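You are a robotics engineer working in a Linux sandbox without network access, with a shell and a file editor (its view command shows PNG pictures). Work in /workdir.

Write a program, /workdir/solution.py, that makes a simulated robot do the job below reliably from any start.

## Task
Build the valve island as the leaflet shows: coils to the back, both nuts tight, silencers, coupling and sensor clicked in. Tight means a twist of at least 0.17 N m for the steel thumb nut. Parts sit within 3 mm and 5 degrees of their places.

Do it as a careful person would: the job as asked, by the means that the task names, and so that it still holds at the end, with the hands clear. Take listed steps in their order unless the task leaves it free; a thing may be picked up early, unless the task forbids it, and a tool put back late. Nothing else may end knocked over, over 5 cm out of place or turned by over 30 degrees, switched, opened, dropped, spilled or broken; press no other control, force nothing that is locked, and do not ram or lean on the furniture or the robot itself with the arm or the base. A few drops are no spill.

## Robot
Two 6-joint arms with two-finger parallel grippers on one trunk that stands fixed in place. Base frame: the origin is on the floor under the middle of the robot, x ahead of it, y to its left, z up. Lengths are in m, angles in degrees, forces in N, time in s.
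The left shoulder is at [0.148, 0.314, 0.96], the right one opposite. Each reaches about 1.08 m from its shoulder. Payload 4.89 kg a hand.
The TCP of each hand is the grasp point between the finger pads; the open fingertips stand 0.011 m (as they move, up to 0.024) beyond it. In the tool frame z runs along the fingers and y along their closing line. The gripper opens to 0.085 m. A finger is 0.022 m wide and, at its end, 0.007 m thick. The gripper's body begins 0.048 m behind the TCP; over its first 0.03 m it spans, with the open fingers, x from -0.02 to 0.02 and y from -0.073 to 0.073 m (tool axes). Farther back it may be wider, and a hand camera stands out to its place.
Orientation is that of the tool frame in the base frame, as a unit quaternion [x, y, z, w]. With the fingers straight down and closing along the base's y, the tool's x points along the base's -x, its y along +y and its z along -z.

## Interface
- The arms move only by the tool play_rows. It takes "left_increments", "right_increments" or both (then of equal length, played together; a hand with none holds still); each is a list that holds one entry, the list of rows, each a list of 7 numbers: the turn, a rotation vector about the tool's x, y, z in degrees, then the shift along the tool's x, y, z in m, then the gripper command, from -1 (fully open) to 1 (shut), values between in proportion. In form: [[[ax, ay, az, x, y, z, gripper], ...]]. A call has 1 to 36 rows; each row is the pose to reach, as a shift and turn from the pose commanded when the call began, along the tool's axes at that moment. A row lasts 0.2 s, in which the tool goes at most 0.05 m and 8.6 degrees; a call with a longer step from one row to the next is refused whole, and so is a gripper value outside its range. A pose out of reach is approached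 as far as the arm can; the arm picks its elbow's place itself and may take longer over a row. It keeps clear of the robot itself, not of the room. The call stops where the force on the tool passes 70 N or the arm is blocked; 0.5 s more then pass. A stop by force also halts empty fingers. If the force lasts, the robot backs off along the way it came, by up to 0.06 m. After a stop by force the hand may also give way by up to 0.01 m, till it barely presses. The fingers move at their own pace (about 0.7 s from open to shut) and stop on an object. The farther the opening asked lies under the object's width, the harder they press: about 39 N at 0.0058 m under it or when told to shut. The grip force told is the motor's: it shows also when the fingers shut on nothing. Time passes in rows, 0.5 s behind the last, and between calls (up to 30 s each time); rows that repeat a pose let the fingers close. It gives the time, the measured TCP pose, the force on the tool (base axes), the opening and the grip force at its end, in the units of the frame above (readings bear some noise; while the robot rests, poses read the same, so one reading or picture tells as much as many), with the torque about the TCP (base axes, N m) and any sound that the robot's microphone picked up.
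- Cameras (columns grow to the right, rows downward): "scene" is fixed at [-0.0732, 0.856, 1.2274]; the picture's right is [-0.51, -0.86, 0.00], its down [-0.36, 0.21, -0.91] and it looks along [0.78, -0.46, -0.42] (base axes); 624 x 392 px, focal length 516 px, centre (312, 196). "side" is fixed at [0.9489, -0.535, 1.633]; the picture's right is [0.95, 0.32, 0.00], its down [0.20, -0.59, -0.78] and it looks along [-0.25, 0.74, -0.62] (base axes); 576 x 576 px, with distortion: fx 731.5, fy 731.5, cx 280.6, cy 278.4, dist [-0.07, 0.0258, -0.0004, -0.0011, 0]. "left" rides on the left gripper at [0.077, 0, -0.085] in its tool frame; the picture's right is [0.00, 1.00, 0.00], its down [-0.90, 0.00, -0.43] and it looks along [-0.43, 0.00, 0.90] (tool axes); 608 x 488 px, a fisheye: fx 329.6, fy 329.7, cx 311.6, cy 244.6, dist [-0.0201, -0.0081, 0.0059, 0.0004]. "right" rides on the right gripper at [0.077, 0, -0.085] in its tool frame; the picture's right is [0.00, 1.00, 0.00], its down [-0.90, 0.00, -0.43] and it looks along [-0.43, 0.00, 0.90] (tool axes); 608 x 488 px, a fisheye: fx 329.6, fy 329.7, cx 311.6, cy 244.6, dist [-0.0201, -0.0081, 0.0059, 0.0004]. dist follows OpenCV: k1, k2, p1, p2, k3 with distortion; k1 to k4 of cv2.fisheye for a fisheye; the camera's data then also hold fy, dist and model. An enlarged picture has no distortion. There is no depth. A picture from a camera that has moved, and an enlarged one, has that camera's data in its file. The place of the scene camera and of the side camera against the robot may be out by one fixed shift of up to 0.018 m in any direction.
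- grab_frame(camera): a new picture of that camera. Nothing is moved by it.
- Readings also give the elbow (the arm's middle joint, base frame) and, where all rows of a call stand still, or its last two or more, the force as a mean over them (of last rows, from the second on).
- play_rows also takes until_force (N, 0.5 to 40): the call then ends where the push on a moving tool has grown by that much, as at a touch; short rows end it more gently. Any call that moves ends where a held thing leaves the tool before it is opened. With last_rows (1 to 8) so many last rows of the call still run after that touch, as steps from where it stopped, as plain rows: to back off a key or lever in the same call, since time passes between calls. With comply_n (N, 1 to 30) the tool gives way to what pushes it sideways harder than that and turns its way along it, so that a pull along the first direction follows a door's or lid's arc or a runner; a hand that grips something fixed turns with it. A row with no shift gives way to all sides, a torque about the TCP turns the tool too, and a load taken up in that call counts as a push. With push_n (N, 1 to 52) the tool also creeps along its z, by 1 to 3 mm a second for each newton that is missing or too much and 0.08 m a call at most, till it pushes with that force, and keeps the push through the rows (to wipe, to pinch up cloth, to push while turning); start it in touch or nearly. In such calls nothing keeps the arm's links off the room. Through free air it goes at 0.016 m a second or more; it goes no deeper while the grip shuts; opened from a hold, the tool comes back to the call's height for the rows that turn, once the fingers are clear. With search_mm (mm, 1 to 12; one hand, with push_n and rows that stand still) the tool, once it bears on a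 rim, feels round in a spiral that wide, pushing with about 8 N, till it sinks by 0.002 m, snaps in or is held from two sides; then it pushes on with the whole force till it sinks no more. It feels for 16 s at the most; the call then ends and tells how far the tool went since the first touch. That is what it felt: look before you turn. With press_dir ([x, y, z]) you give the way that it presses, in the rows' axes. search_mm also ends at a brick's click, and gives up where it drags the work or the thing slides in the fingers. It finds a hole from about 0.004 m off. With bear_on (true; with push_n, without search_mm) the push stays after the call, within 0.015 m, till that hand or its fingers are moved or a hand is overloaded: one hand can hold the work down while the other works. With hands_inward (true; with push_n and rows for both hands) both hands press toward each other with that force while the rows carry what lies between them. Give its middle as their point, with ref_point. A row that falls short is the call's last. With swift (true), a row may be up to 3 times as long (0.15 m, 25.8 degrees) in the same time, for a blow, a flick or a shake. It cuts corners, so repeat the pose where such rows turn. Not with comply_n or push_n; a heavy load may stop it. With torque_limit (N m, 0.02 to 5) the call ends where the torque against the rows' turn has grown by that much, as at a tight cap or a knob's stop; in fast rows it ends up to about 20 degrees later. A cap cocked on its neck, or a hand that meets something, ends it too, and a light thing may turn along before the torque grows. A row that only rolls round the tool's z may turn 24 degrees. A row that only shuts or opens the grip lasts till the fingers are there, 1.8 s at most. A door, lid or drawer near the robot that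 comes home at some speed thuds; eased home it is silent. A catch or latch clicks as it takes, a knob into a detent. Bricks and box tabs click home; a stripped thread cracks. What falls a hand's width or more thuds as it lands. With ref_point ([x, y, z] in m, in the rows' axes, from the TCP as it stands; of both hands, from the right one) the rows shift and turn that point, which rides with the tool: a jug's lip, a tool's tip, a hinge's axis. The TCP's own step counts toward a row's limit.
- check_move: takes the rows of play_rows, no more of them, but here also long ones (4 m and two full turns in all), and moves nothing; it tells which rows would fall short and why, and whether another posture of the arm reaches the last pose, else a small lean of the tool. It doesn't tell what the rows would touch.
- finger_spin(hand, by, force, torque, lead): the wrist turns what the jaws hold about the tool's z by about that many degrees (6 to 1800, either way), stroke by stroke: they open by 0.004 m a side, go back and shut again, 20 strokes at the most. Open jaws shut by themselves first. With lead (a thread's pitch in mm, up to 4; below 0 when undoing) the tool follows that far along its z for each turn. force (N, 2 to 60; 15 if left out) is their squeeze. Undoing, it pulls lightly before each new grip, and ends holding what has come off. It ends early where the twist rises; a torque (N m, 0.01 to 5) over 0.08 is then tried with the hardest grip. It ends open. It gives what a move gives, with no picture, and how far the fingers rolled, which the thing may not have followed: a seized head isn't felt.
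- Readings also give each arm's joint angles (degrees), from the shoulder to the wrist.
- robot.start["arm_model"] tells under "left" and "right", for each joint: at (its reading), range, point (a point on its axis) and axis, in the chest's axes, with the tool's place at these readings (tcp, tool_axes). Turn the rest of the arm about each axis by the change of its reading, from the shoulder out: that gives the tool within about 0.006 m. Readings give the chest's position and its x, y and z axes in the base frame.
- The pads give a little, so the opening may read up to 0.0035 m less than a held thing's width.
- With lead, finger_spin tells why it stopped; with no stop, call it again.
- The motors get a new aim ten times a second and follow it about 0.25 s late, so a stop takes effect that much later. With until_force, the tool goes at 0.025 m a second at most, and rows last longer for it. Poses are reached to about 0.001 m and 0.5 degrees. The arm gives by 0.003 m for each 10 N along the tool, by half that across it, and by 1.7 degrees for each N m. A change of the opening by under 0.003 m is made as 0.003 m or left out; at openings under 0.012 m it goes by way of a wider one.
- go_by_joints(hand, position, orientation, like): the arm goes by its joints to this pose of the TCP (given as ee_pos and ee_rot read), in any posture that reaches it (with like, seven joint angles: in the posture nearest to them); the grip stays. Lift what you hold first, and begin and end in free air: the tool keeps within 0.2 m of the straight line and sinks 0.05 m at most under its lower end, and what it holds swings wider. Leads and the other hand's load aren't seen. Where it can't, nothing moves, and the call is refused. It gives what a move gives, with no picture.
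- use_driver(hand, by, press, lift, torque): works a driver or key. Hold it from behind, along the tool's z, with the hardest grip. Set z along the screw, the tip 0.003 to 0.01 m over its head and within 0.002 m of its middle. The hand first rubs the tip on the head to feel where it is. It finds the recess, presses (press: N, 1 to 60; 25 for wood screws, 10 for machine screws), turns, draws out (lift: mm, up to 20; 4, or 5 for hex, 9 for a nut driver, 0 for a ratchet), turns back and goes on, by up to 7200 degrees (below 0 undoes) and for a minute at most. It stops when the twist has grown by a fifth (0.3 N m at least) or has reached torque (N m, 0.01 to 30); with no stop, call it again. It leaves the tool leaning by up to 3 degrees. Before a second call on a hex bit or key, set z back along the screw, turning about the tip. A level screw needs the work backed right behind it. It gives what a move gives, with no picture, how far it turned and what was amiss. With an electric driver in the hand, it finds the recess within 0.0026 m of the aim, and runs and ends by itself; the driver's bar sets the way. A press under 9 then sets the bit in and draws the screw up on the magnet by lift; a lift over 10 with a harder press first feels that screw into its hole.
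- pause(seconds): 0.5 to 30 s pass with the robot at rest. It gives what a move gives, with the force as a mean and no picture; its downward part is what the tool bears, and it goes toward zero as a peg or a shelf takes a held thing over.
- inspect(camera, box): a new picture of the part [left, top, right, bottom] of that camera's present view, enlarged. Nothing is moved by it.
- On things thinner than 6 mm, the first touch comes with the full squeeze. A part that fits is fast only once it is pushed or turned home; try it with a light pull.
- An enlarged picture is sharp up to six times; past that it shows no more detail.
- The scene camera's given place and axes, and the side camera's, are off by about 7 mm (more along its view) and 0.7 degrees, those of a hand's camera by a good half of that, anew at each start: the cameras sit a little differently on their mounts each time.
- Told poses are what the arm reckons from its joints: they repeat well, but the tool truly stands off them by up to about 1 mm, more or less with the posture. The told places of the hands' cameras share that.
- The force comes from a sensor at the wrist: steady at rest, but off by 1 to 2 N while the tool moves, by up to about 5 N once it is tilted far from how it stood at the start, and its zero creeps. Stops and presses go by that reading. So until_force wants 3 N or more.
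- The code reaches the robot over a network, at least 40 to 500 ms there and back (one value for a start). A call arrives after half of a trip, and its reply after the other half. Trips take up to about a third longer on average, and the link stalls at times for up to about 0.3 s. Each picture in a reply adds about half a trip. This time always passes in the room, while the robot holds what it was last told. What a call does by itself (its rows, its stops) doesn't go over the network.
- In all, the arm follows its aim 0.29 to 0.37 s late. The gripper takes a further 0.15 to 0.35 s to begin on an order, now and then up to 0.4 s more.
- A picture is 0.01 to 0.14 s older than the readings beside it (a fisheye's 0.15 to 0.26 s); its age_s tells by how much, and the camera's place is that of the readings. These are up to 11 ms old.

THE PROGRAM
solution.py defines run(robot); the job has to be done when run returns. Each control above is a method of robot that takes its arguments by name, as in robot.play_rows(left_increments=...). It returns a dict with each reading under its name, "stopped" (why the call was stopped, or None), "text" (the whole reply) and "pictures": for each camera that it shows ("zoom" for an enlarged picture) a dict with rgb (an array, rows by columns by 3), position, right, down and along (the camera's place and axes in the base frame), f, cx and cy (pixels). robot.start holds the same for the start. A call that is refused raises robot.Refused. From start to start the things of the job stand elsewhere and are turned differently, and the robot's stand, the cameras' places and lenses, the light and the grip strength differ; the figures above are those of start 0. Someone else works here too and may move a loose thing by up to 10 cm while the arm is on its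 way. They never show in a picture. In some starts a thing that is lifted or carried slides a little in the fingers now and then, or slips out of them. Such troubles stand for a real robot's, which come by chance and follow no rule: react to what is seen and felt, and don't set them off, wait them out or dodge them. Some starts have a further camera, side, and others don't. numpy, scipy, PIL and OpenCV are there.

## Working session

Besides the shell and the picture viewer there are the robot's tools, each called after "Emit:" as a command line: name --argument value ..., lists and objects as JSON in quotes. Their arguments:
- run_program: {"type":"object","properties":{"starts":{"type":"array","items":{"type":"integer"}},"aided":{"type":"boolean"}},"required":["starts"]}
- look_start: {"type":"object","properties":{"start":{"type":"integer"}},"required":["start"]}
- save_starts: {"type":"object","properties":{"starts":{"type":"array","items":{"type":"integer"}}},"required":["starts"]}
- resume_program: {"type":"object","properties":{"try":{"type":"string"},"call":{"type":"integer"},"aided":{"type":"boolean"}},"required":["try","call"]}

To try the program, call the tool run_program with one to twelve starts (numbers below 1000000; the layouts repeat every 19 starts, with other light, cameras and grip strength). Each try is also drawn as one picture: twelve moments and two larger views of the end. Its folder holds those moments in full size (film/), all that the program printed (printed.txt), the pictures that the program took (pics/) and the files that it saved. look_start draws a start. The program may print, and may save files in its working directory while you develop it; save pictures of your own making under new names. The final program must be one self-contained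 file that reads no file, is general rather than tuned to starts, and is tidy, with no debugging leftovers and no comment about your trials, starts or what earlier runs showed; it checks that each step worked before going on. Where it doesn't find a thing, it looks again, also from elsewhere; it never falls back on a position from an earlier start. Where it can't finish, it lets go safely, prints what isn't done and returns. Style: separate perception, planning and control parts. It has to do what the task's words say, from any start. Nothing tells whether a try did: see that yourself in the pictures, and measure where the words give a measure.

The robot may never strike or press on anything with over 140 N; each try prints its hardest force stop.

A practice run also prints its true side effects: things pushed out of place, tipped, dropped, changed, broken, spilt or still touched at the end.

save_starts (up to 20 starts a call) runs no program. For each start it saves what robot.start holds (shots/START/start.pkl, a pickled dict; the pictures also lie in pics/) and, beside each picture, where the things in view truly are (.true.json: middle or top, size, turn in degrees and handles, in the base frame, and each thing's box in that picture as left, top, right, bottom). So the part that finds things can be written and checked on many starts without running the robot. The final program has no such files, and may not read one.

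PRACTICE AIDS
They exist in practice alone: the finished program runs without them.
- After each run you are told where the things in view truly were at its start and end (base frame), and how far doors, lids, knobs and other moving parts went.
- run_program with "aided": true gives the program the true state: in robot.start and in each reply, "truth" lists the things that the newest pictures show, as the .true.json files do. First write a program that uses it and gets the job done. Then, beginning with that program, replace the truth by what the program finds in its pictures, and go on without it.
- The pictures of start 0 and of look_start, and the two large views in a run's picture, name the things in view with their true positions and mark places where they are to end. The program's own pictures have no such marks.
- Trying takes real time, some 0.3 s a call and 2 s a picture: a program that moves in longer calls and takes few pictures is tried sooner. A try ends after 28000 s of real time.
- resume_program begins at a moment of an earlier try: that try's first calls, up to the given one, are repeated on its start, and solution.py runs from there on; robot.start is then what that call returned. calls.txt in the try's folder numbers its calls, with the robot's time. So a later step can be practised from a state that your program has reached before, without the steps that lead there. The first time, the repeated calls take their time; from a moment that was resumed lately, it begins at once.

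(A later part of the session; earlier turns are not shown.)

```bash
cd /workdir; cat src/h_control.py src/i_job.py
```

```text
# ======================================================================================
# Control
# ======================================================================================

ROW_SECONDS = 0.2
MAX_ROWS = 36


class Arm:
    """One arm with its gripper and camera."""

    def __init__(self, robot, side):
        self.robot, self.side, self.readings = robot, side, robot.start
        chest = frame(robot.start["chest position"], np.transpose(robot.start["chest axes"]))
        self.reach = Reach(robot.start["arm_model"][side], chest)
        self.asked_opening = FULL_OPENING
        self.commanded, self.confirmations = self.pose, 0
        self.sounds = []
        self.lens = robot.start["pictures"].get(side) or robot.grab_frame(camera=side)["pictures"][side]
        self.told_mount = inverse(self.pose) @ told_camera_pose(self.lens)
        self.camera = Camera(self.told_mount)

    def read(self, name):
        return self.readings[f"{self.side}_{name}"]

    @property
    def pose(self):
        return frame(self.read("ee_pos"), Rotation.from_quat(self.read("ee_rot")).as_matrix())

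    @property
    def opening(self):
        return self.read("opening")

    def view_of(self, picture):
        """The camera's axes are told with more digits than the tool's, so the tool's turn is taken from them."""
        axes = told_camera_pose(picture) @ inverse(self.told_mount)
        return View(picture, self.camera, frame(self.pose[:3, 3], axes[:3, :3]), self.opening)

    def look(self):
        return self.view_of(self.robot.grab_frame(camera=self.side)["pictures"][self.side])

    def zoom(self, points, margin=25):
        """An enlarged picture of the part of the view that holds the points."""
        whole = View(self.lens, self.camera, self.pose)
        uv, size = whole.project(points), np.array(whole.rgb.shape[1::-1])
        half = np.clip(np.ptp(uv, axis=0).max() / 2 + margin, 50, 215)
        middle = np.clip((uv.max(0) + uv.min(0)) / 2, half, size - half)
        corners = [int(round(c)) for c in (*(middle - half), *(middle + half))]
        return self.view_of(self.robot.inspect(camera=self.side, box=corners)["pictures"]["zoom"])

    def note(self, reply, commanded=None):
        """Takes in a reply. Without a commanded pose, the arm has chosen by itself where to stop."""
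        self.readings = reply
        self.sounds.append(str(reply.get("heard", "")))
        if commanded is None or reply["stopped"]:
            self.commanded, self.confirmations = self.pose, 0
        else:
            self.commanded = commanded
        return reply["stopped"]

    def play(self, poses, **options):
        """Runs one row for each pose. Returns why the arm stopped early, or None."""
        grip = float(np.clip(1 - 2 * self.asked_opening / FULL_OPENING, -1, 1))
        for first in range(0, len(poses), MAX_ROWS):
            batch = poses[first:first + MAX_ROWS]
            steps = [inverse(self.commanded) @ pose for pose in batch]
            rows = [[*map(float, rotvec(step) / DEG), *map(float, step[:3, 3]), grip] for step in steps]
            reply = self.robot.play_rows(**{f"{self.side}_increments": [rows]}, **options)
            if self.note(reply, None if "push_n" in options else batch[-1]):
                return reply["stopped"]
        return None

    def glide(self, start, goal, speed):
        """Poses, one for each row, that ease from start to goal."""
        distance, angle = gap(start, goal)
        angle = max(angle, abs(self.reach.posture(goal).roll - self.reach.posture(start).roll))
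        count = int(max(distance / (speed * ROW_SECONDS), angle / 7.5)) + 2
        while True:
            steps = np.minimum(np.minimum(np.arange(1, count + 1), np.arange(count, 0, -1)), 2)
            poses = [self.reach.between(start, goal, share) for share in np.cumsum(steps) / steps.sum()]
            gaps = np.array([gap(a, b) for a, b in zip([start] + poses, poses)])
            if gaps[:, 0].max() < 0.048 and gaps[:, 1].max() < 8.4:
                return poses
            count += 1

    def move(self, *goals, speed=0.2):
        """Goes through the goals in free air, on straight lines, and comes to rest."""
        poses = [self.commanded]
        for goal in goals:
            poses += self.glide(poses[-1], goal, speed) + [goal]
        stopped = self.play(poses[1:] + [goals[-1]])
        if stopped:
            raise Trouble(stopped)
        # Each move ends a little off at random, so the commanded pose is known best from several of them.
        self.confirmations = 1 if gap(self.commanded, self.pose)[0] > 1.5 * MM else min(self.confirmations + 1, 6)
        self.commanded = blend(self.commanded, self.pose, 1 / self.confirmations)

    def feel(self, goal, force, gently=12 * MM):
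        """Goes straight to the goal, slowly over the last stretch, and stops at a touch. Tells whether it stopped."""
        length = max(gap(self.commanded, goal)[0], 0.1 * MM)
        left = np.r_[np.arange(length - 5 * MM, gently, -5 * MM), np.arange(min(length, gently) - 1.5 * MM, 0, -1.5 * MM)]
        poses = [blend(goal, self.commanded, rest / length) for rest in left]
        return bool(self.play(poses + [goal] * 2, until_force=force))

    def press_down(self, force, rows=8, **options):
        return self.play([self.commanded] * rows, push_n=force, press_dir=[*map(float, -self.commanded[2, :3])], **options)

    def set_opening(self, opening):
        self.asked_opening = opening
        self.play([self.commanded] * 3)

    def spin(self, turns, torque, pitch):
        """Screws down what lies between the fingers. Returns the turns made and whether the torque was reached."""
        reply = self.robot.finger_spin(hand=self.side, by=max(6.0, 360.0 * turns), torque=torque, lead=pitch / MM)
        stopped = self.note(reply)
        self.asked_opening = self.opening
        return reply.get("fingers rolled", 0) / 360, "rose to the torque" in (stopped or "")
# ======================================================================================
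# The job: getting about and looking
# ======================================================================================

BENCH_HEIGHT = 0.72
PARKING = (0.42, -0.14, 1.14)
FAR_LOOKS = ((0, 0, 0.31), (-90, -15, 0.3), (0, -25, 0.24), (90, -15, 0.3), (0, 22, 0.29))
NEAR_LOOKS = ((-45, -90), (0, 0), (45, 90))
SURVEY_LOOKS = ((-300, -70, -15), (-290, 170, 0), (-100, 120, 0), (100, 120, 0), (290, 170, 0), (300, -70, -15),
                (100, -90, -20), (-100, -90, -20))
ALL_FLOORS = (BENCH, BENCH + 12, 0, 14, 38)


class Station:
    """The working arm, what it holds and what it knows of the bench."""

    def __init__(self, robot):
        self.robot = robot
        self.arm = Arm(robot, "left")
        self.scene = None
        self.held = None        # the part in the hand
        self.in_hand = None     # its pose in the tool frame

    def obstacles(self, without=None):
        return Obstacles(self.scene, self.arm.reach, without)

    def body(self):
        """Points of the hand and of what it holds, in the tool frame."""
        hand = hand_shape(round(max(self.arm.opening, self.arm.asked_opening) / MM)).skin[::2]
        return np.vstack([hand, carry(self.in_hand, self.held.kind.shape.skin)]) if self.held else hand

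    def travel(self, goal):
        self.arm.move(*self.obstacles().route(self.arm.commanded, goal, self.body()))

    def back_out(self, without=None):
        self.arm.move(self.obstacles(without).way_out(self.arm.commanded, self.body()), speed=0.1)

    def get_bearings(self):
        """Finds the manifold, the leaflet and the parts, and learns how the camera sits on the hand."""
        arm = self.arm
        views, poses = self.find_manifold()
        manifold = calibrate(arm.camera, views, poses)
        survey = self.survey(manifold)
        for x, facing in NEAR_LOOKS:
            point = carry(manifold, [x * MM, 0, 0])
            arm.move(looking_at(point, 0.18, heading(manifold, 1) + facing, 0, arm.camera.mount))
            views.append(arm.zoom(point + square_grid(0.06, 0.06)))
        manifold = calibrate(arm.camera, views, [manifold] * 5 + [manifold_nearby(view, manifold).pose for view in views[5:]])
        dbg("manifold", desc(manifold), (inverse(arm.told_mount) @ arm.camera.mount)[:3, 3] / MM)
        balance_colours(arm.camera, survey, manifold)
        self.scene = Scene(manifold, find_leaflet(survey, manifold).pose)
        self.scene.search(survey)

    def find_manifold(self):
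        """Views of the manifold from several sides, and its pose in each of them."""
        arm, other = self.arm, Arm(self.robot, "right")
        overview = [{"left": arm, "right": other}[name].view_of(picture) if name in ("left", "right")
                    else View(picture, Camera(told_camera_pose(picture)), np.eye(4))
                    for name, picture in self.robot.start["pictures"].items()]
        other.move(frame(PARKING, other.pose[:3, :3]))
        for _ in range(3):
            for guess in manifold_guesses(overview, BENCH_HEIGHT):
                views, poses = [], []
                for facing, lean, distance in FAR_LOOKS:
                    pose = looking_at(guess[:3, 3], distance, heading(guess, 1) + facing, lean, arm.camera.mount)
                    if not arm.reach.allows(pose):
                        break
                    arm.move(pose)
                    views.append(arm.zoom(carry(guess, MANIFOLD.solids[0].corners)))
                    fit = lock_on_manifold(views[-1], guess, 20 * MM if poses else 30 * MM)
                    dbg("lock", f"{fit.support:.2f}")
                    if not poses and fit.support < 0.5:
                        overview.append(arm.look())
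                        break
                    poses.append(fit.pose)
                    guess = frame(poses[0][:3, 3]) @ turn("z", heading(poses[0]))
                else:
                    return views, poses
        raise Trouble("the manifold was not found")

    def survey(self, manifold, facing=0):
        """Wide views that cover the whole worktop."""
        arm, views = self.arm, []
        for x, y, lean in SURVEY_LOOKS:
            point = carry(manifold, np.array([x, y, BENCH]) * MM)
            poses = (looking_at(point, 0.31, heading(manifold, 1) + facing, lean + more, arm.camera.mount) for more in range(0, 40, 5))
            if self.scene:
                poses = (pose for pose in poses if self.obstacles().room(pose, self.body(), 15 * MM) >= 15 * MM)
            pose = next(filter(arm.reach.allows, poses), None)
            if pose is not None:
                (self.travel if self.scene else arm.move)(pose)
                views.append(arm.look())
        return views

    def look_round(self, point):
        """Looks at the surroundings of a point from several sides, and finds the lost parts that lie there."""
        views = []
        for pose in self.obstacles().viewpoints(point, 0.24, 4, self.arm.camera.mount, self.body()):
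            self.travel(pose)
            views.append(self.arm.look())
        for view in views[:1]:
            self.scene.recheck(view)
        x, y, _ = carry(inverse(self.scene.manifold), point) / MM
        if views:
            self.scene.search(views, bounds=(x - 160, x + 160, y - 160, y + 160), floors=ALL_FLOORS)

    def find(self, kind):
        """Makes sure that a loose part of the kind is known: looks where one was last, then everywhere."""
        scene = self.scene
        for part in scene.lost(kind):
            if part.last_seen is not None and not scene.loose(kind):
                self.look_round(part.last_seen)
        for facing in (0, -50, 50):
            if not scene.loose(kind):
                scene.search(self.survey(scene.manifold, facing), floors=ALL_FLOORS)
        if not scene.loose(kind):
            raise Trouble(f"no loose {kind.name} was found")

    def look_closely(self, part, hover):
        """Measures a part's pose from beside the hover and from the hover itself."""
        arm, kind, views = self.arm, part.kind, []
        for pose in (self.obstacles().side_view(hover, self.body()), hover):
            self.travel(pose)
            views.append(arm.zoom(carry(part.pose, kind.shape.corners)))
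        fit = self.scene.measure(part, views)
        dbg("close", kind.name, f"{fit.rating:.2f} s{fit.support:.2f} c{fit.colour:.2f}", desc(fit.pose), "moved", (fit.pose - part.pose)[:3, 3] / MM, true_error(self, kind, fit.pose))
        keep("close", views, kind.shape, fit.pose, self.scene.things(part))
        if fit.rating < 0.55:
            part.lose()
            raise Trouble(f"the {kind.name} is not where it was seen")
        part.pose = fit.pose


# ======================================================================================
# The job: handling the parts
# ======================================================================================

TOUCH_FORCE = 4
SEAT_FORCE = 6
CLICK_FORCE = 32
NUT_TORQUE = 0.25
PITCH = 1 * MM


class Fitter(Station):
    """Takes the parts and builds them in."""

    def pick(self, part, place):
        """Takes a part up, held so that it can go to its place or else be set aside. Returns the plan."""
        arm = self.arm
        plan = plan_part(part, place, self.obstacles(part), arm.pose)
        for _ in range(2):
            arm.asked_opening = plan.opening
            self.look_closely(part, backed(plan.tool, HOVER))
            plan = plan_part(part, place, self.obstacles(part), arm.pose)
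            if gap(arm.pose, backed(plan.tool, HOVER))[0] < 0.04:
                break
        dbg("plan", f"cost {plan.cost:.1f} w{plan.grasp.width / MM:.0f} lean {angle_between(plan.tool[:3, 2], -UP):.0f}", plan.grasp.tool[:3, 3] / MM, plan.final)
        arm.asked_opening = plan.opening
        self.travel(backed(plan.tool, HOVER))
        if arm.feel(plan.tool, TOUCH_FORCE) and gap(arm.pose, plan.tool)[0] > 2 * MM:
            dbg("blocked", (inverse(plan.tool) @ arm.pose)[:3, 3] / MM)
            self.give_up(part, f"something is in the way of the fingers at the {part.kind.name}")
        arm.set_opening(0)
        dbg("shut", f"{arm.opening / MM:.1f}", arm.read("grip_force"), arm.read("force"), (inverse(plan.tool) @ arm.pose)[:3, 3] / MM)
        if not -3.5 * MM < arm.opening - plan.grasp.width < 2.5 * MM:
            arm.set_opening(plan.opening)
            self.give_up(part, f"the fingers did not close on the {part.kind.name} as planned")
        self.held, self.in_hand, self.width = part, inverse(plan.grasp.tool), arm.opening
        part.lose()
        clear = self.obstacles().way_out(arm.commanded, self.body())
        if arm.feel(blend(arm.commanded, clear, 0.3), 3 * TOUCH_FORCE, gently=0) and self.grips():
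            self.release()
            self.give_up(part, f"the {part.kind.name} is caught on something")
        self.check_grip()
        arm.move(clear, speed=0.1)
        return plan

    def give_up(self, part, why):
        self.back_out(part)
        part.lose()
        raise Trouble(why)

    def grips(self):
        return self.held is not None and self.arm.opening > self.width - 3.5 * MM

    def check_grip(self):
        if not self.grips():
            raise Trouble(f"the {self.held.kind.name} slipped out of the fingers")

    def release(self):
        """Opens the fingers a little. The part is taken to lie where it was held."""
        part, self.held = self.held, None
        part.pose = self.arm.pose @ self.in_hand
        self.arm.set_opening(loosened(self.width))
        return part

    def look_at_held(self, also=()):
        """Measures how the part lies in the hand. Returns the view, which also shows the given points."""
        arm, kind = self.arm, self.held.kind
        view = arm.zoom(np.vstack([carry(arm.pose @ self.in_hand, kind.shape.corners), *also]), margin=15)
        fit = fit_held(kind, view.carrier @ self.in_hand, view)
        moved = inverse(view.carrier) @ fit.pose @ inverse(self.in_hand)
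        dbg("in hand", f"{fit.rating:.2f} s{fit.support:.2f} c{fit.colour:.2f}", (inverse(view.carrier) @ fit.pose - self.in_hand)[:3, 3] / MM, rotvec(moved) / DEG, true_error(self, kind, fit.pose))
        keep("hand", [view], kind.shape, fit.pose, [(view.hand, view.carrier)], True)
        if fit.rating > 0.35:
            self.in_hand = inverse(view.carrier) @ fit.pose
        return view

    def bring_over(self, goal, height):
        """Brings the held part to that height over the goal and looks at it. Returns the last view."""
        region = carry(goal, self.held.kind.shape.centre) + square_grid(0.04, 0.04) @ goal[:3, :3].T
        for extra in (0.03, 0, 0):
            tool = goal @ inverse(self.in_hand)
            if hand_cost(self.obstacles(), tool, loosened(self.width), lenient=True) == np.inf:
                raise Trouble(f"the {self.held.kind.name} has slid too far in the fingers")
            if extra:
                self.travel(shifted(tool, UP * (height + extra)))
            self.arm.move(shifted(tool, UP * height), speed=0.1)
            self.check_grip()
            view = self.look_at_held([region])
            distance, angle = gap(tool, goal @ inverse(self.in_hand))
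            if distance < 4 * MM and angle < 4:
                break
        return view

    def set_down(self, goal):
        """Sets the held part down on the bench."""
        self.bring_over(goal, 0.03)
        tool = goal @ inverse(self.in_hand)
        self.arm.move(shifted(tool, UP * 0.012), speed=0.1)
        self.arm.feel(shifted(tool, -UP * 2 * MM), TOUCH_FORCE)
        self.check_grip()
        part = self.release()
        part.set_aside = True
        self.back_out(part)

    def insert(self, place, goal):
        """Lowers the held part onto its pins or stud, or into its port, until it bears."""
        arm, scene = self.arm, self.scene
        for attempt in range(3):
            view = self.bring_over(goal, (place.entry + 12) * MM)
            covers = [(view.hand, view.carrier), (place.kind.shape, view.carrier @ self.in_hand), *scene.things()[3:]]
            base = manifold_nearby(view, scene.manifold, covers)
            dbg("manifold", f"s{base.support:.2f} seen {base.seen:.2f}", (base.pose @ inverse(scene.manifold) @ goal - goal)[:3, 3] @ view.carrier[:3, :3] / MM)
            keep("base", [view], MANIFOLD, base.pose, covers)
            tool = base.pose @ inverse(scene.manifold) @ goal @ inverse(self.in_hand)
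            tool = shifted(tool, spoil(place, attempt))
            arm.move(shifted(tool, UP * (place.entry + 5) * MM), speed=0.1)
            arm.feel(shifted(tool, -UP * 2.5 * MM), SEAT_FORCE, gently=0.04)
            self.check_grip()
            dbg("down", (arm.pose - tool)[:3, 3] / MM, arm.read("force"))
            if (arm.pose - tool)[2, 3] > place.slack * MM:
                arm.press_down(10, search_mm=3)
                self.check_grip()
                dbg("searched", (arm.pose - tool)[:3, 3] / MM, arm.read("force"))
            if (arm.pose - tool)[2, 3] < place.slack * MM:
                return
            arm.feel(shifted(arm.commanded, UP * (place.entry + 12) * MM), 3 * TOUCH_FORCE, gently=0)
        raise Trouble(f"the {place.name} does not go in")

    def click_in(self, part):
        """Presses on top of a fitting with the shut fingers until it snaps home."""
        arm = self.arm
        top = carry(part.pose, UP * part.kind.shape.corners[:, 2].max())
        tool = plan_touch(top - UP * 0, self.obstacles(part), arm.pose)
        arm.asked_opening = 0
        self.travel(shifted(tool, UP * 0.03))
        arm.feel(shifted(tool, -UP * 3 * MM), TOUCH_FORCE)
        dbg("top", (arm.pose - tool)[:3, 3] / MM)
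        for force in (CLICK_FORCE, CLICK_FORCE + 10):
            if "snap" not in arm.sounds:
                arm.press_down(force)
                dbg("pressed", (arm.pose - tool)[:3, 3] / MM, arm.read("force"))
        arm.move(shifted(arm.commanded, UP * 0.02), speed=0.1)
        arm.asked_opening = loosened(2 * part.kind.shape.radius)
        arm.move(shifted(tool, UP * 0.05), speed=0.1)

    def check_placed(self, part, place):
        """Looks whether the part sits in its place."""
        view = self.arm.zoom(carry(part.pose, part.kind.shape.corners))
        fit = self.scene.measure_placed(part, view)
        off = inverse(part.pose) @ fit.pose
        dbg("placed", f"{fit.rating:.2f}", off[:3, 3] / MM, rotvec(off) / DEG, true_error(self, part.kind, part.pose))
        keep("placed", [view], part.kind.shape, fit.pose, self.scene.things(part))
        if fit.rating < 0.45 or off[2, 3] > place.slack * MM or angle_between(off[:3, 2], UP) > 5:
            part.lose()
            raise Trouble(f"the {place.name} does not sit in its place")
        part.place = place
        return off[2, 3]

    def put_in(self, place, goal):
        arm, part = self.arm, self.held
        arm.sounds.clear()
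        self.insert(place, goal)
        if part.kind is NUTS:
            self.held = None
            dbg("spun", arm.spin(3, NUT_TORQUE, PITCH))
        else:
            self.release()
        part.pose = goal
        self.back_out(part)
        if part.kind.detailed:
            self.click_in(part)
        part.gap = self.check_placed(part, place)

    def tighten(self, nuts):
        """Runs the nuts down by turns, since one alone would lever the bar up at its other end."""
        arm, in_a_row = self.arm, 0
        nut, other = sorted(nuts, key=lambda nut: -nut.gap)
        for _ in range(16):
            pose = shifted(nut.pose, UP * max(nut.gap, 0))
            tool = plan_move(NUTS, pose, [pose], NUTS.lean, self.obstacles(nut), arm.pose).tool
            arm.asked_opening = NUTS.pinches[0].width + 12 * MM
            self.travel(backed(tool, 0.03))
            if arm.feel(tool, TOUCH_FORCE) and gap(arm.pose, tool)[0] > 3 * MM:
                raise Trouble(f"the fingers cannot get round the {nut.place.name}")
            turns, tight = arm.spin(max((nut.gap - min(other.gap - PITCH / 2, 1.5 * PITCH)) / PITCH, 1), NUT_TORQUE, PITCH)
            nut.gap -= turns * PITCH
            dbg("spun", nut.place.name, turns, tight, f"gap {nut.gap / MM:.2f}", (arm.pose - tool)[:3, 3] / MM)
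            in_a_row = in_a_row + 1 if tight else 0
            self.back_out(nut)
            if in_a_row >= 3 and turns < 0.15:
                return
            nut, other = other, nut
        raise Trouble("the nuts do not come tight")

    def let_go(self):
        """After trouble: sets down what is still held, and takes the hand up out of the way."""
        arm, part = self.arm, self.held
        if part and not self.grips():
            self.held, part.last_seen = None, carry(arm.pose @ self.in_hand, part.kind.shape.centre)
        if self.obstacles().room(arm.commanded, self.body(), 15 * MM) < 15 * MM:
            arm.feel(self.obstacles().way_out(arm.commanded, self.body()), 3 * TOUCH_FORCE, gently=0)
        if self.held:
            self.set_down(plan_rest(part.kind, self.in_hand, self.width, self.obstacles(), arm.pose))

    def build_in(self, place):
        """Does one step of the leaflet, and tries again after trouble."""
        for _ in range(8):
            try:
                self.find(place.kind)
                part = easiest(self.scene.loose(place.kind), place, self.scene, self.arm.reach, self.arm.pose)
                plan = self.pick(part, place)
                if plan.final:
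                    return self.put_in(place, plan.goal)
                self.set_down(plan.goal)
            except Trouble as trouble:
                print(f"{place.name}: {trouble}")
                dbg("TROUBLE", trouble)
                self.let_go()
        raise Trouble(f"the {place.name} could not be built in")

    def make_room(self, steps):
        """Sets aside the parts that lie where the valves would keep the hand from them."""
        for part in list(crowded_parts(self.scene, self.arm.reach, steps, self.arm.pose)):
            for _ in range(3):
                try:
                    if part.pose is None:
                        self.look_round(part.last_seen)
                    if part.pose is not None:
                        self.set_down(self.pick(part, None).goal)
                    break
                except Trouble as trouble:
                    print(f"making room: {trouble}")
                    dbg("TROUBLE", trouble)
                    self.let_go()


def run(robot):
    fitter, steps = Fitter(robot), leaflet_steps()
    fitter.get_bearings()
    for place in steps:
        if place.kind is VALVES[0]:
            fitter.make_room(steps)
        fitter.build_in(place)
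    fitter.tighten([part for part in fitter.scene.parts if part.kind is NUTS])
```

```bash
cd /workdir; cat dev/log.py dev/lib.py dev/plan.py dev/spoil.py; cat runs/011_start6/dbg.txt | cut -c1-220 | grep -n -i -A60 "coupling" | tail -90
```

```text
import pickle as _pk, time as _time, sys as _sys, traceback as _tb
LOG=[]; _TXT=[]; _KEPT=[]; _SNAP={}
def dbg(*a):
    s=' '.join(str(x) for x in a); _TXT.append(s)
    if globals().get('ECHO'): print('  |',s)
def desc(T):
    return f"{np.round(T[:3,3]*1000,1)} yaw {heading(T):.1f} tilt {angle_between(T[:3,2],UP):.1f}"
_TN={'gasket':'valve gasket','hold-down bar':'hold down bar','thumb nut':'steel thumb nut','silencer':'exhaust silencer','sensor':'pressure sensor','coupling':'supply coupling'}
def true_error(job,kind,pose):
    c=carry(pose,kind.shape.centre); ts=[t for t in (job.robot.truth or []) if t['name']==_TN.get(kind.name,kind.name)]
    if not ts: return ''
    t=min(ts,key=lambda t:np.linalg.norm(c-t['centre']))
    return f"ERR {(c-t['centre'])*1000@job.scene.manifold[:3,:3]} tyaw {t.get('yaw')} ttilt {t.get('tilt')}"
def keep(tag,views,shape,pose,covers=(),held=False):
    for v in views:
        im=np.ascontiguousarray(v.rgb[...,::-1]).copy()
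        m=match_edges(v,shape,pose,0.5*MM,covers,held); sc=v.scale(carry(pose,shape.centre))
        ok=(np.abs(m.misses(pose))<max(1,.45*MM*sc))&(m.weights>0.15)
        for u,o in zip(v.project(carry(pose,m.points)),ok):
            cv2.circle(im,tuple(np.round(u*8).astype(int)),11,(255,255,0) if o else (255,0,255),-1,cv2.LINE_AA,3)
        cv2.putText(im,f'{len(LOG)-1} {tag}',(5,22),0,.8,(255,255,255),2)
        _KEPT.append(tag); cv2.imwrite(f'k{len(_KEPT):03d}_{tag}.jpg',im,[1,88])
def _strip(r):
    r=dict(r); r['pictures']={n:{k:(x if k!='rgb' else int(np.asarray(x,np.int64).sum())) for k,x in p.items()} for n,p in (r.get('pictures') or {}).items()}
    return r
class Recorder:
    def __init__(s,robot):
        s._r=robot; s.start=robot.start; s.Refused=robot.Refused; LOG.append(('start',{},_strip(robot.start))); s.truth=robot.start.get('truth'); s.t=0
    def __getattr__(s,name):
        f=getattr(s._r,name)
        def call(**k):
            try: r=f(**k)
            except s.Refused as e:
                LOG.append((name,k,str(e))); dbg('REFUSED',name,e); raise
            LOG.append((name,k,_strip(r)))
            if r.get('truth'): s.truth=r['truth']
            s.t=r.get('time_s',s.t)
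            extra={a:b for a,b in r.items() if a not in('stopped','text','pictures','truth','time_s') and not a.startswith(('right','chest','left','stopped','taken')) and 'times' not in a}
            if r.get('stopped') or extra:
                dbg(f'   #{len(LOG)-1}',name,{a:b for a,b in k.items() if 'incr' not in a},'->',(r.get('stopped') or '')[:95],extra)
            return r
        return call
def spoil(place,attempt):
    return np.array(globals().get('SPOIL',[0,0,0]))*MM*(attempt==0)
def snapshot(job):
    a=job.arm; sc=job.scene
    return dict(call=len(LOG)-1,M=sc.manifold,L=sc.leaflet,parts=[(p.pose,p.place and p.place.name) for p in sc.parts],mount=a.camera.mount,gains=a.camera.gains,told=a.told_mount,
        asked=a.asked_opening,start={k:v for k,v in LOG[0][2].items() if k not in('pictures','truth','text')},lens={k:v for k,v in a.lens.items() if k!='rgb'})
_real_build=Fitter.build_in
def _build(job,place):
    if not globals().get('RESUME'): _SNAP[place.name]=snapshot(job)
    dbg(f'== {place.name}  call {len(LOG)-1} t {job.robot.t:.0f} cpu {_time.process_time():.0f}')
    return _real_build(job,place)
Fitter.build_in=_build
_real_run=run
def run(robot):
    np.set_printoptions(precision=2,suppress=True,linewidth=200)
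    try: _real_run(Recorder(robot))
    except Exception: dbg(_tb.format_exc()); raise
    finally:
        if not globals().get('REPLAY'):
            _pk.dump(LOG,open('log.pkl','wb')); _pk.dump(_SNAP,open('snap.pkl','wb')); open('dbg.txt','w').write('\n'.join(_TXT)+'\n')
import glob,pickle,sys,time,json
for _f in sorted(glob.glob('/workdir/src/*.py')): exec(compile(open(_f).read(),_f,'exec'))
np.set_printoptions(precision=2,suppress=True,linewidth=200)
def draw(view,items,im=None,k=1):
    im=cv2.resize(view.rgb[...,::-1],None,fx=k,fy=k,interpolation=cv2.INTER_CUBIC) if im is None else im
    im=im.copy()
    for it in items:
        shape,pose=it[:2]; col=it[2] if len(it)>2 else (255,0,255)
        _,uv,n,_=outline(view,shape,pose)
        for u in uv:
            if np.abs(u).max()<5000: cv2.circle(im,tuple(np.round(((u+.5)*k-.5)*8).astype(int)),7,col,-1,cv2.LINE_AA,3)
    return im
def tile(ims,cols,path,size=None):
    if size: ims=[cv2.resize(i,None,fx=size/max(i.shape[:2]),fy=size/max(i.shape[:2]),interpolation=cv2.INTER_AREA) for i in ims]
    H=max(i.shape[0] for i in ims);W=max(i.shape[1] for i in ims)
    ims=[cv2.copyMakeBorder(i,0,H-i.shape[0],0,W-i.shape[1],0) for i in ims]
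    while len(ims)%cols: ims.append(ims[0]*0)
    cv2.imwrite(path,np.vstack([np.hstack(ims[i:i+cols]) for i in range(0,len(ims),cols)]))
def desc(T):
    return f"{T[:3,3]*1000} yaw {np.degrees(np.arctan2(T[1,0],T[0,0])):.2f} tilt {angle_between(T[:3,2],UP):.2f}"
def truth_of(start):
    out=[]
    for f in sorted(glob.glob(f'/workdir/shots/{start%19}/**/*.true.json',recursive=True)):
        t=json.load(open(f)); t=t if isinstance(t,list) else t.get('things',t)
        for x in t:
            if not any(y['name']==x['name'] and np.allclose(y['centre'],x['centre'],atol=2e-3) for y in out): out.append(x)
    return out
def survey_of(d):
    s=pickle.load(open(d+'/survey.pkl','rb')); cam=Camera(s['mount'])
    return s['M'],cam,[View(p,cam,c,o) for p,c,o in s['views']],truth_of(int(d.split('start')[-1]))
TRUTH_NAME={'gasket':'valve gasket','hold-down bar':'hold down bar','thumb nut':'steel thumb nut','silencer':'exhaust silencer','sensor':'pressure sensor','coupling':'supply coupling'}
def truth_err(kind,pose,T):
    c=carry(pose,kind.shape.centre); ts=[t for t in T if t['name']==TRUTH_NAME.get(kind.name,kind.name)]
    if not ts: return None,np.full(3,np.nan)
    t=min(ts,key=lambda t:np.linalg.norm(c-t['centre'])); return t,(c-t['centre'])*1000
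def crop_fit(view,shape,pose,covers=(),held=False,size=300,pad=1.25,dots=True):
    uv=view.project(carry(pose,shape.corners)); c=(uv.max(0)+uv.min(0))/2; h=np.ptp(uv,axis=0).max()/2*pad+4; k=size/2/h
    A=np.array([[k,0,size/2-k*c[0]],[0,k,size/2-k*c[1]]])
    im=cv2.warpAffine(np.ascontiguousarray(view.rgb[...,::-1]),A,(size,size),flags=cv2.INTER_CUBIC)
    if dots:
        m=match_edges(view,shape,pose,0.5*MM,covers,held); sc=view.scale(carry(pose,shape.centre))
        ok=(np.abs(m.misses(pose))<max(1,.45*MM*sc))&(m.weights>0.15)
        for u,o in zip(view.project(carry(pose,m.points)),ok):
            cv2.circle(im,tuple(np.round((A@np.r_[u,1])*8).astype(int)),8,(255,255,0) if o else (255,0,255),-1,cv2.LINE_AA,3)
    return im
def truth_pose(kind,t):
    R=turn('z',t['yaw']); return shifted(R,np.array(t['centre'])-carry(R,kind.shape.centre))
class Log:
    def __init__(s,d):
        s.d=d; s.L=pickle.load(open(d+'/log.pkl','rb')); s.S=pickle.load(open(d+'/snap.pkl','rb')); s0=list(s.S.values())[0]
        s.cam=Camera(s0['mount']); s.cam.gains=s0['gains']; s.told=s0['told']; s.M=s0['M']; s.leaf=s0['L']
        s.files={}
        for f in glob.glob(d+'/pics/*.png'):
            s.files.setdefault(None,[]).append(f)
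        s._sum=None
    def readings(s,i):
        while not(isinstance(s.L[i][2],dict) and 'left_ee_pos' in s.L[i][2]): i-=1
        return s.L[i][2]
    def picture(s,i):
        if s._sum is None: s._sum={int(cv2.imread(f).astype(np.int64).sum()):f for f in s.files[None]}
        p=dict(list(s.L[i][2]['pictures'].values())[0]); p['rgb']=cv2.imread(s._sum[p['rgb']])[...,::-1].copy(); return p
    def view(s,i):
        p=s.picture(i); r=s.readings(i); ax=told_camera_pose(p)@inverse(s.told)
        return View(p,s.cam,frame(r['left_ee_pos'],ax[:3,:3]),r['left_opening'])
    def scene(s,name):
        q=s.S[name]; sc=Scene(q['M'],q['L']); pl={p.name:p for p in leaflet_steps()}
        for p,(pose,n) in zip(sc.parts,q['parts']): p.pose,p.place=pose,pl.get(n)
        return sc
    def calls(s,name,what='inspect'):
        names=list(s.S); k=names.index(name); end=s.S[names[k+1]]['call'] if k+1<len(names) else len(s.L)-1
        return [i for i in range(s.S[name]['call']+1,end+1) if s.L[i][0]==what]
exec(open('/workdir/dev/lib.py').read())
st=pickle.load(open('shots/0/start.pkl','rb')); reach=Reach(st['arm_model']['left'],frame(st['chest position']))
def show(name,plan,t0,M):
    a,b=plan.tool,plan.goal@plan.grasp.tool; g=plan.grasp
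    if plan.cost>2.5 or not plan.final: print(f"   {name:14} {time.time()-t0:4.1f}s cost {plan.cost:.1f}/{g.cost:.1f} w{g.width*1000:.0f} o{plan.opening*1000:.0f} lean {angle_between(a[:3,2],-UP):.0f}/{angle_between(b[:3,2],-UP):.0f} cant {np.arcsin(a[2,1])/DEG:.0f} tip {carry(g.tool,[0,0,fingertip(g.width)]).round(3)*1000} {'' if plan.final else 'ASIDE '+str((inverse(M)@plan.goal)[:3,3].round(3)*1000)+'%.0f'%heading(inverse(M)@plan.goal)}")
for d in sys.argv[1:]:
    M,L,P=pickle.load(open(d+'/det.pkl','rb')); sc=Scene(M,L)
    for n,p in P:
        k=[k for k in KINDS if k.name==n][0]; sc.lost(k)[0].pose=k.righted(p)
    now=shifted(tool_axes(45),M[:3,3]+[0,0,.15]); print(int(d.split('start')[1])%19); steps=leaflet_steps()
    for i,pl in enumerate(steps):
        if i==4:
            for part in crowded_parts(sc,reach,steps,now):
                t0=time.time()
                try: plan=plan_part(part,None,Obstacles(sc,reach,part),now); show('*'+part.kind.name,plan,t0,M); part.pose=plan.goal; part.set_aside=True
                except Trouble as e: print('   *',e)
        part=[p for p in sc.parts if p.kind is pl.kind and not p.place][0]
        for _ in range(3):
            t0=time.time()
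            try: plan=plan_part(part,pl,Obstacles(sc,reach,part),now)
            except Trouble as e: print('   ',pl.name,e,time.time()-t0); break
            show(pl.name,plan,t0,M); part.pose=plan.goal; part.set_aside=True
            if plan.final: break
        part.pose=M@pl.pose; part.place=pl
SPOIL=[1.6,1.2,0]
138:close coupling 0.93 s0.93 c1.00 [493.9 738.1 730.3] yaw -45.6 tilt 92.1 moved [0.85 0.72 0.76] ERR [-0.74  0.79 -0.4 ] tyaw 129.0 ttilt 92
139-plan cost 18.1 w19 lean 42 [-8.05 13.93 42.5 ] False
140-shut 18.0 32.3 [1.4, -1.9, 3.1] [ 0.12  0.26 -0.9 ]
141-in hand 0.83 s0.87 c0.84 [0.46 0.23 0.23] [-0.22  0.19 -0.26] ERR [ 0.01 -0.16  0.9 ] tyaw 138.0 ttilt 1
142-   #259 play_rows {'until_force': 4} -> stopped in row 8 (left hand): the force on the tool changed by as much as was asked; the comman {}
143:close coupling 0.91 s0.91 c1.00 [474.2 694.4 720.5] yaw -130.3 tilt 0.1 moved [ 0.47  0.74 -0.21] ERR [-0.11  0.39  0.49] tyaw 138.0 ttilt 0
144-plan cost 0.2 w19 lean 0 [ 0.    0.   45.11] True
145-shut 18.0 31.7 [-0.7, 0.4, 0.1] [-0.41 -0.2  -0.3 ]
146-in hand 0.79 s0.82 c0.85 [0.56 0.15 0.46] [-0.04 -0.5   0.  ] ERR [-0.22 -0.22  0.33] tyaw 133.0 ttilt 0
147-manifold s0.99 seen 0.21 [0.09 0.15 0.1 ]
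148-   #275 play_rows {'until_force': 6} -> stopped in row 6 (left hand): the force on the tool changed by as much as was asked; the comman {}
149-down [ 0.39 -0.25 13.62] [-1.1, -0.1, 1.4]
150-   #276 play_rows {'push_n': 10, 'press_dir': [-0.012162769356706184, 0.0004102958232885907, 0.9999259466075039], 'search_mm': 3} -> stopped in row 8 (left hand): it sank and bears again, or is held from two sides; the c
151-searched [-2.41 -0.45  6.72] [-0.1, 1.5, 1.2]
152-in hand 0.80 s0.82 c0.91 [-0.49 -0.    0.03] [-0.01 -0.71  0.  ] ERR [-0.36  0.48  0.51] tyaw 131.0 ttilt 0
153-manifold s0.98 seen 0.23 [0.03 0.34 0.08]
154-   #282 play_rows {'until_force': 6} -> stopped in row 9 (left hand): the force on the tool changed by as much as was asked; the comman {}
155-down [-0.39 -0.08 10.78] [-1.1, 0.1, 0.9]
156-   #283 play_rows {'push_n': 10, 'press_dir': [-0.024325187238084366, 0.0008447357648511851, 0.9997037419592464], 'search_mm': 3} -> stopped in row 8 (left hand): it sank and bears again, or is held from two sides; the c
157-searched [-0.49 -1.28  6.28] [-0.6, 1.8, -0.4]
158-in hand 0.81 s0.84 c0.90 [-0.17  0.04  0.06] [-0.11 -0.24  0.  ] ERR [-0.33 -0.17 -0.15] tyaw 130.0 ttilt 1
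159-manifold s0.97 seen 0.22 [0.18 0.12 0.12]
160-   #289 play_rows {'until_force': 6} -> stopped in row 8 (left hand): the force on the tool changed by as much as was asked; the comman {}
161-down [-0.3   0.12 10.76] [-1.2, 0.0, 1.2]
162-   #290 play_rows {'push_n': 10, 'press_dir': [-0.02630825678524031, 0.0005844944823320537, 0.9996537070361525], 'search_mm': 3} -> stopped in row 8 (left hand): it sank and bears again, or is held from two sides; the co
163-searched [-0.8  -0.28  6.36] [-0.6, 0.4, 0.9]
164:TROUBLE the coupling does not go in
165-in hand 0.80 s0.84 c0.73 [-0.64  0.07 -0.03] [-0.   -1.1   0.01] ERR [-0.61 -0.05 -0.63] tyaw -141.0 ttilt 1
166-   #296 play_rows {'until_force': 4} -> stopped in row 9 (left hand): the force on the tool changed by as much as was asked; the comman {}
167:close coupling 0.82 s0.82 c1.00 [473.5 552.2 719.4] yaw -49.7 tilt 0.1 moved [-0.06  0.37 -0.62] ERR [-0.49 -0.22 -0.64] tyaw -141.0 ttilt 0
168-plan cost 0.3 w19 lean 0 [ 0.    0.   45.11] True
169-shut 18.0 31.8 [-0.9, 0.2, 0.5] [-0.06 -0.5  -0.73]
170-in hand 0.83 s0.86 c0.89 [-0.25  0.1   0.13] [ 0.02 -0.74  0.01] ERR [-0.45  0.11 -0.24] tyaw 133.0 ttilt 0
171-manifold s0.96 seen 0.22 [0.26 0.2  0.15]
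172-   #312 play_rows {'until_force': 6} -> stopped in row 7 (left hand): the force on the tool changed by as much as was asked; the comman {}
173-down [-0.24  0.3  13.1 ] [-0.8, 0.4, 0.7]
174-   #313 play_rows {'push_n': 10, 'press_dir': [-0.010440335932573246, 0.002666639973573838, 0.9999419425230976], 'search_mm': 3} -> stopped in row 8 (left hand): it sank and bears again, or is held from two sides; the co
175-searched [-1.64 -1.    6.3 ] [-1.1, 0.4, 1.5]
176-in hand 0.82 s0.85 c0.87 [-0.16 -0.    0.05] [ 0.03 -0.16  0.01] ERR [ 0.39  0.62 -0.29] tyaw 130.0 ttilt 1
177-manifold s0.97 seen 0.21 [0.23 0.36 0.17]
178-   #319 play_rows {'until_force': 6} -> stopped in row 9 (left hand): the force on the tool changed by as much as was asked; the comman {}
179-down [ 0.41  0.27 10.15] [0.9, 0.8, 1.5]
180-   #320 play_rows {'push_n': 10, 'press_dir': [-0.015604814136196384, -0.004080828013813573, 0.9998699098475243], 'search_mm': 3} -> stopped in row 8 (left hand): it sank and bears again, or is held from two sides; the c
181-searched [1.11 0.97 6.05] [-1.3, 0.6, 1.7]
182-in hand 0.78 s0.81 c0.89 [-0.36 -0.01 -0.07] [ 0.02 -0.78  0.  ] ERR [-0.3   0.88 -0.03] tyaw 129.0 ttilt 1
183-manifold s0.96 seen 0.21 [0.21 0.34 0.16]
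184-   #326 play_rows {'until_force': 6} -> stopped in row 9 (left hand): the force on the tool changed by as much as was asked; the comman {}
185-down [0.23 0.02 9.91] [-0.6, -0.5, 2.3]
186-   #327 play_rows {'push_n': 10, 'press_dir': [-0.028019072561700942, -0.001571387159007987, 0.9996061536000961], 'search_mm': 3} -> stopped in row 8 (left hand): it sank and bears again, or is held from two sides; the c
187-searched [ 1.03 -0.88  5.81] [-2.2, 2.0, 1.4]
188-   #331 play_rows {'until_force': 4} -> stopped in row 8 (left hand): the force on the tool changed by as much as was asked; the comman {}
189-top [-0.18  0.4   6.5 ]
190-   #332 play_rows {'push_n': 32, 'press_dir': [-0.0005156344151996237, 0.003965188681225013, 0.9999920056679817]} ->  {'heard': 'snap'}
191-pressed [-0.68  1.    1.3 ] [-9.5, -2.0, 32.5]
192-placed 0.92 [-0.3  -0.27  1.73] [0.13 0.58 0.01] ERR [-0.01  0.41 -1.28] tyaw 129.0 ttilt 1
193-== hold-down bar  call 335 t 724 cpu 83
194-close hold-down bar 0.96 s0.96 c1.00 [708.6 622.7 719.3] yaw -43.9 tilt 0.0 moved [ 0.5   0.24 -0.41] ERR [ 0.61  0.25 -0.7 ] tyaw -44.0 ttilt 0
195-plan cost 1.4 w18 lean 10 [-30.17   0.    26.39] True
196-shut 18.0 31.8 [-0.7, 0.3, 0.8] [ 0.35 -0.2  -0.56]
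197-in hand 0.71 s0.89 c1.00 [-0.49 -0.03  0.43] [-0.03 -0.46  0.01] ERR [ 0.41  0.09 -0.35] tyaw -45.0 ttilt 0
198-manifold s0.91 seen 0.18 [ 0.02 -0.13  0.1 ]
199-   #349 play_rows {'until_force': 6} -> stopped in row 7 (left hand): the force on the tool changed by as much as was asked; the comman {}
200-down [ 0.43  0.41 25.32] [-0.5, 0.3, 1.0]
201-   #350 play_rows {'push_n': 10, 'press_dir': [0.17313232964737738, 0.0012791749321687598, 0.9848977409570824], 'search_mm': 3} -> stopped in row 8 (left hand): it sank and bears again, or is held from two sides; the com
202-searched [-0.87 -1.29 -0.98] [-1.6, 0.7, 1.7]
203-placed 0.84 [ 0.15  0.17 -0.23] [-1.17 -0.34  0.26] ERR [-0.31 -0.42 -0.28] tyaw -45.0 ttilt 0
204-== left nut  call 353 t 760 cpu 86
205-close thumb nut 0.94 s0.94 c1.00 [791.2 195.6 720. ] yaw -58.9 tilt 0.0 moved [0.51 0.44 0.32] ERR [ 0.39 -0.14 -0.03] tyaw -179.0 ttilt 0
206-plan cost 0.3 w24 lean 0 [ 0.    0.   27.86] True
207-shut 24.1 32.0 [-0.9, -0.1, 0.6] [-0.12  0.5  -0.07]
208-in hand 0.96 s0.96 c1.00 [0.46 0.09 0.02] [-0.08 -0.14  0.07] ERR [-0.38 -0.11 -0.58] tyaw -75.0 ttilt 0
209-manifold s1.00 seen 0.18 [-0.16  0.29 -0.03]
210-   #367 play_rows {'until_force': 6} -> stopped in row 7 (left hand): the force on the tool changed by as much as was asked; the comman {}
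211-down [ 0.54 -0.12 15.98] [-1.2, 0.8, 1.1]
212-   #368 play_rows {'push_n': 10, 'press_dir': [0.0007293006007239062, 0.0027313806059988486, 0.9999960038323255], 'search_mm': 3} -> stopped in row 8 (left hand): it sank and bears again, or is held from two sides; the c
213-searched [-1.36 -1.52  6.08] [-1.1, 0.9, 1.3]
214-   #369 finger_spin {'hand': 'left', 'by': 1080.0, 'torque': 0.25, 'lead': 1.0} ->  {'fingers rolled': 1080.0, 'strokes': 7}
215-spun (3.0, False)
216-placed 0.85 [-0.03  0.04  3.49] [-0.18  0.18  0.02] ERR [-0.13  0.44 -3.28] tyaw -75.0 ttilt 0
217-== right nut  call 371 t 859 cpu 88
218-close thumb nut 0.73 s0.73 c1.00 [702.8 382.1 719.7] yaw -36.1 tilt 0.1 moved [-0.23  0.28  0.68] ERR [-0.23 -0.11 -0.27] tyaw 24.0 ttilt 0
219-plan cost 0.7 w24 lean 0 [ 0.    0.   27.86] True
220-shut 24.1 32.0 [-0.2, 0.4, 0.6] [-0.48 -0.01 -0.01]
221-in hand 0.98 s0.98 c1.00 [ 0.3   0.06 -0.07] [ 0.16 -0.19 -0.1 ] ERR [-0.03  0.55 -0.38] tyaw -165.0 ttilt 0
222-manifold s0.98 seen 0.19 [-0.59  0.04 -0.02]
223-   #385 play_rows {'until_force': 6} -> stopped in row 7 (left hand): the force on the tool changed by as much as was asked; the comman {}
224-down [-0.05 -0.16 15.99] [0.2, 1.4, 0.8]
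225-   #386 play_rows {'push_n': 10, 'press_dir': [0.0005116796885149899, -0.0019327900734140437, 0.9999980012512171], 'search_mm': 3} -> stopped in row 8 (left hand): it sank and bears again, or is held from two sides; the 
226-searched [-1.65 -1.16  5.99] [-0.8, 0.7, 1.8]
227-   #387 finger_spin {'hand': 'left', 'by': 1080.0, 'torque': 0.25, 'lead': 1.0} ->  {'fingers rolled': 1070.0, 'strokes': 7}
```

```bash
cd /workdir; for d in runs/010_* runs/011_*; do echo $d; grep -E "^(==|placed|TROUBLE|down|searched)" $d/dbg.txt | cut -c1-100 | awk '/^==/{printf "\n%s %s:", $2,$3; next} /^placed/{printf " | %s", $0; next} /^TROUBLE/{printf " !!"; next} {printf " %s%s", substr($1,1,1), substr($0, index($0,"]")-5, 5)}' | sed 's/ERR.*ttilt [0-9]*//' | cut -c1-200; done 2>&1 | head -90
```

```text
runs/010_start0

gasket 1: d-0.12 | placed 0.68 [0.18 0.37 1.03] 
gasket 2: d-0.11 | placed 0.75 [0.24 0.68 0.3 ] 
gasket 3: d 0.82 | placed 0.88 [-0.33 -0.25 -0.74] 
gasket 4: d-0.94 | placed 0.81 [ 0.37  0.14 -0.13] 
blue valve: d 0.69 | placed 0.75 [ 0.01 -0.68  0.09] 
red valve: d 0.37 | placed 0.84 [ 0.05 -0.31  0.43] 
yellow valve: d 0.64 | placed 0.99 [-0.09 -0.04  1.06] 
green valve: d 0.16 | placed 0.88 [-0.08 -2.04  2.64] 
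back silencer: d 2.48 | placed 0.92 [ 0.15 -0.25  2.34] 
front silencer: d 2.08 | placed 0.93 [ 0.01 -0.03  2.94] 
sensor call: d 2.45 | placed 0.82 [-0.04  0.29  1.93] 
coupling call: d13.13 | placed 0.30 [0.47 0.35 0.72] 
hold-down bar: d-0.59 | placed 0.89 [ 0.14 -0.08 -0.85] 
left nut: d 6.17 | placed 0.92 [ 0.03 -0.03  0.18] 
right nut: d12.3  | placed 0.37 [-0.2  -0.04 -0.83] 
runs/010_start3

gasket 1: d-0.31 | placed 0.68 [0.01 0.48 1.04] 
gasket 2: d 0.77 | placed 0.75 [ 0.33 -0.28 -0.38] 
gasket 3: d-0.73 | placed 0.73 [ 0.36 -0.18  0.48] 
gasket 4: d-0.17 | placed 0.99 [ 0.35  0.41 -1.42] 
blue valve: d-2.22 | placed 0.15 [ 0.18 -1.13  0.29] 
red valve: d-0.71 | placed 0.87 [-0.17 -0.54 -0.33] 
yellow valve: d 0.17 | placed 0.86 [0.08 0.35 0.61] 
green valve: d-0.56 | placed 0.83 [-0.01 -0.62 -0.13] 
back silencer: d 1.43 | placed 0.94 [0.21 0.05 2.3 ] 
front silencer: d 1.75 | placed 0.93 [-0.2   0.    2.31] 
sensor call: d 1.93 | placed 0.85 [-0.27  0.82  1.35] 
coupling call: d12.85 | placed 0.29 [ 0.22 -0.12 -3.79] 
hold-down bar: d-0.67 | placed 0.94 [ 0.23 -0.16 -2.03] 
left nut: d 5.7  | placed 0.93 [-0.21 -0.25 -0.64] 
right nut: d 5.07 | placed 0.91 [ 0.12 -0.02  5.3 ] 
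runs/011_start3

gasket 1: d15.34 s-0.16 | placed 0.86 [ 0.1   0.79 -0.6 ] [0.41 0.49 0.27] 
gasket 2: d 0.02 | placed 0.91 [0.29 0.21 0.17] [ 1.12  0.23 -0.12] 
gasket 3: d15.07 s-0.33 | placed 0.88 [ 0.18  0.55 -0.77] [0.18 0.31 0.25] 
gasket 4: d15.11 s-0.19 | placed 0.87 [ 0.03  0.61 -1.22] [0.39 0.12 0.23] 
blue valve: d 9.45 s 0.75 | placed 0.98 [ 0.04 -0.05  0.93] [ 0.18 -0.35  0.03] 
red valve: d12.55 s 0.55 | placed 0.85 [0.11 0.25 3.37] [ 0.08 -0.88 -0.14] 
yellow valve: d 1.35 | placed 0.93 [-0.19  0.12  0.46] [-0.81  1.14 -0.1 ] 
green valve: d 1.06 | placed 0.90 [-0.   -0.2   3.94] [-0.25 -0.21  0.01] 
back silencer: d13.03 s 0.83 | placed 0.91 [0.4  0.1  1.94] [ 0.27  0.04 -0.02] 
front silencer: d12.75 s 0.95 | placed 0.88 [0.16 0.02 2.31] [0.07 0.01 0.  ] 
sensor call: d12.24 s 1.54 | placed 0.80 [ 0.04 -0.08  2.25] [-0.45 -0.69  0.01] 
coupling call: d12.84 s 5.84 | placed 0.93 [-0.11  0.01  2.05] [ 1.29 -0.11 -0.  ] 
hold-down bar: d 3.59 s-2.61 | placed 0.85 [-0.02  0.08 -1.94] [-0.29 -0.34 -0.47] 
left nut: d15.89 s 5.89 | placed 0.93 [-0.01 -0.07  3.49] [-0.9  -0.09 -0.09] 
right nut: d16.02 s 6.12 | placed 0.96 [-0.02  0.08  3.57] [ 0.13  0.3  -0.24] 
runs/011_start6

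gasket 1: d15.73 s 0.03 | placed 0.99 [-0.36 -0.47 -0.03] [-0.18 -0.75  0.32] 
gasket 2: d12.9  s-1.   | placed 0.90 [-0.29  0.15  0.29] [ 1.   -0.14  0.48] 
gasket 3: d15.11 s 0.21 | placed 0.95 [ 0.31 -0.41 -1.15] [ 0.4  -0.02 -0.02] 
gasket 4: d13.64 s 0.04 | placed 1.00 [-0.63  0.59 -0.21] [-0.13 -0.58  0.05] 
blue valve: d12.34 s-0.06 | placed 0.81 [ 0.14 -0.28  0.51] [-1.43 -0.01  0.31] 
red valve: d12.38 s-0.12 | placed 0.72 [ 0.03 -0.48 -0.63] [-0.95 -0.63 -0.31] 
yellow valve: d 1.46 | placed 0.75 [-0.23 -0.33 -0.54] [-1.44  1.02  0.17] 
green valve: d10.41 s 0.01 | placed 0.80 [ 0.03 -0.23  0.62] [-1.68 -0.82 -0.47] 
back silencer: d13.18 s 2.28 | placed 0.90 [0.16 0.1  2.44] [ 0.04  0.17 -0.  ] 
front silencer: d14.07 s 1.67 | placed 0.93 [-0.1   0.27  2.21] [-0.18 -0.12  0.03] 
sensor call: d13.11 s 2.41 | placed 0.83 [-0.04  0.41  1.92] [-0.35 -0.38 -0.02] 
coupling call: d13.62 s 6.72 d10.78 s 6.28 d10.76 s 6.36 !! d13.1  s 6.3  d10.15 s 6.05 d 9.91 s 5.81 | placed 0.92 [-0.3  -0.27  1.73] [0.13 0.58 0.01] 
hold-down bar: d25.32 s-0.98 | placed 0.84 [ 0.15  0.17 -0.23] [-1.17 -0.34  0.26] 
left nut: d15.98 s 6.08 | placed 0.85 [-0.03  0.04  3.49] [-0.18  0.18  0.02] 
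right nut: d15.99 s 5.99 | placed 0.83 [0.04 0.02 2.98] [ 0.28 -0.04 -0.04] 
```

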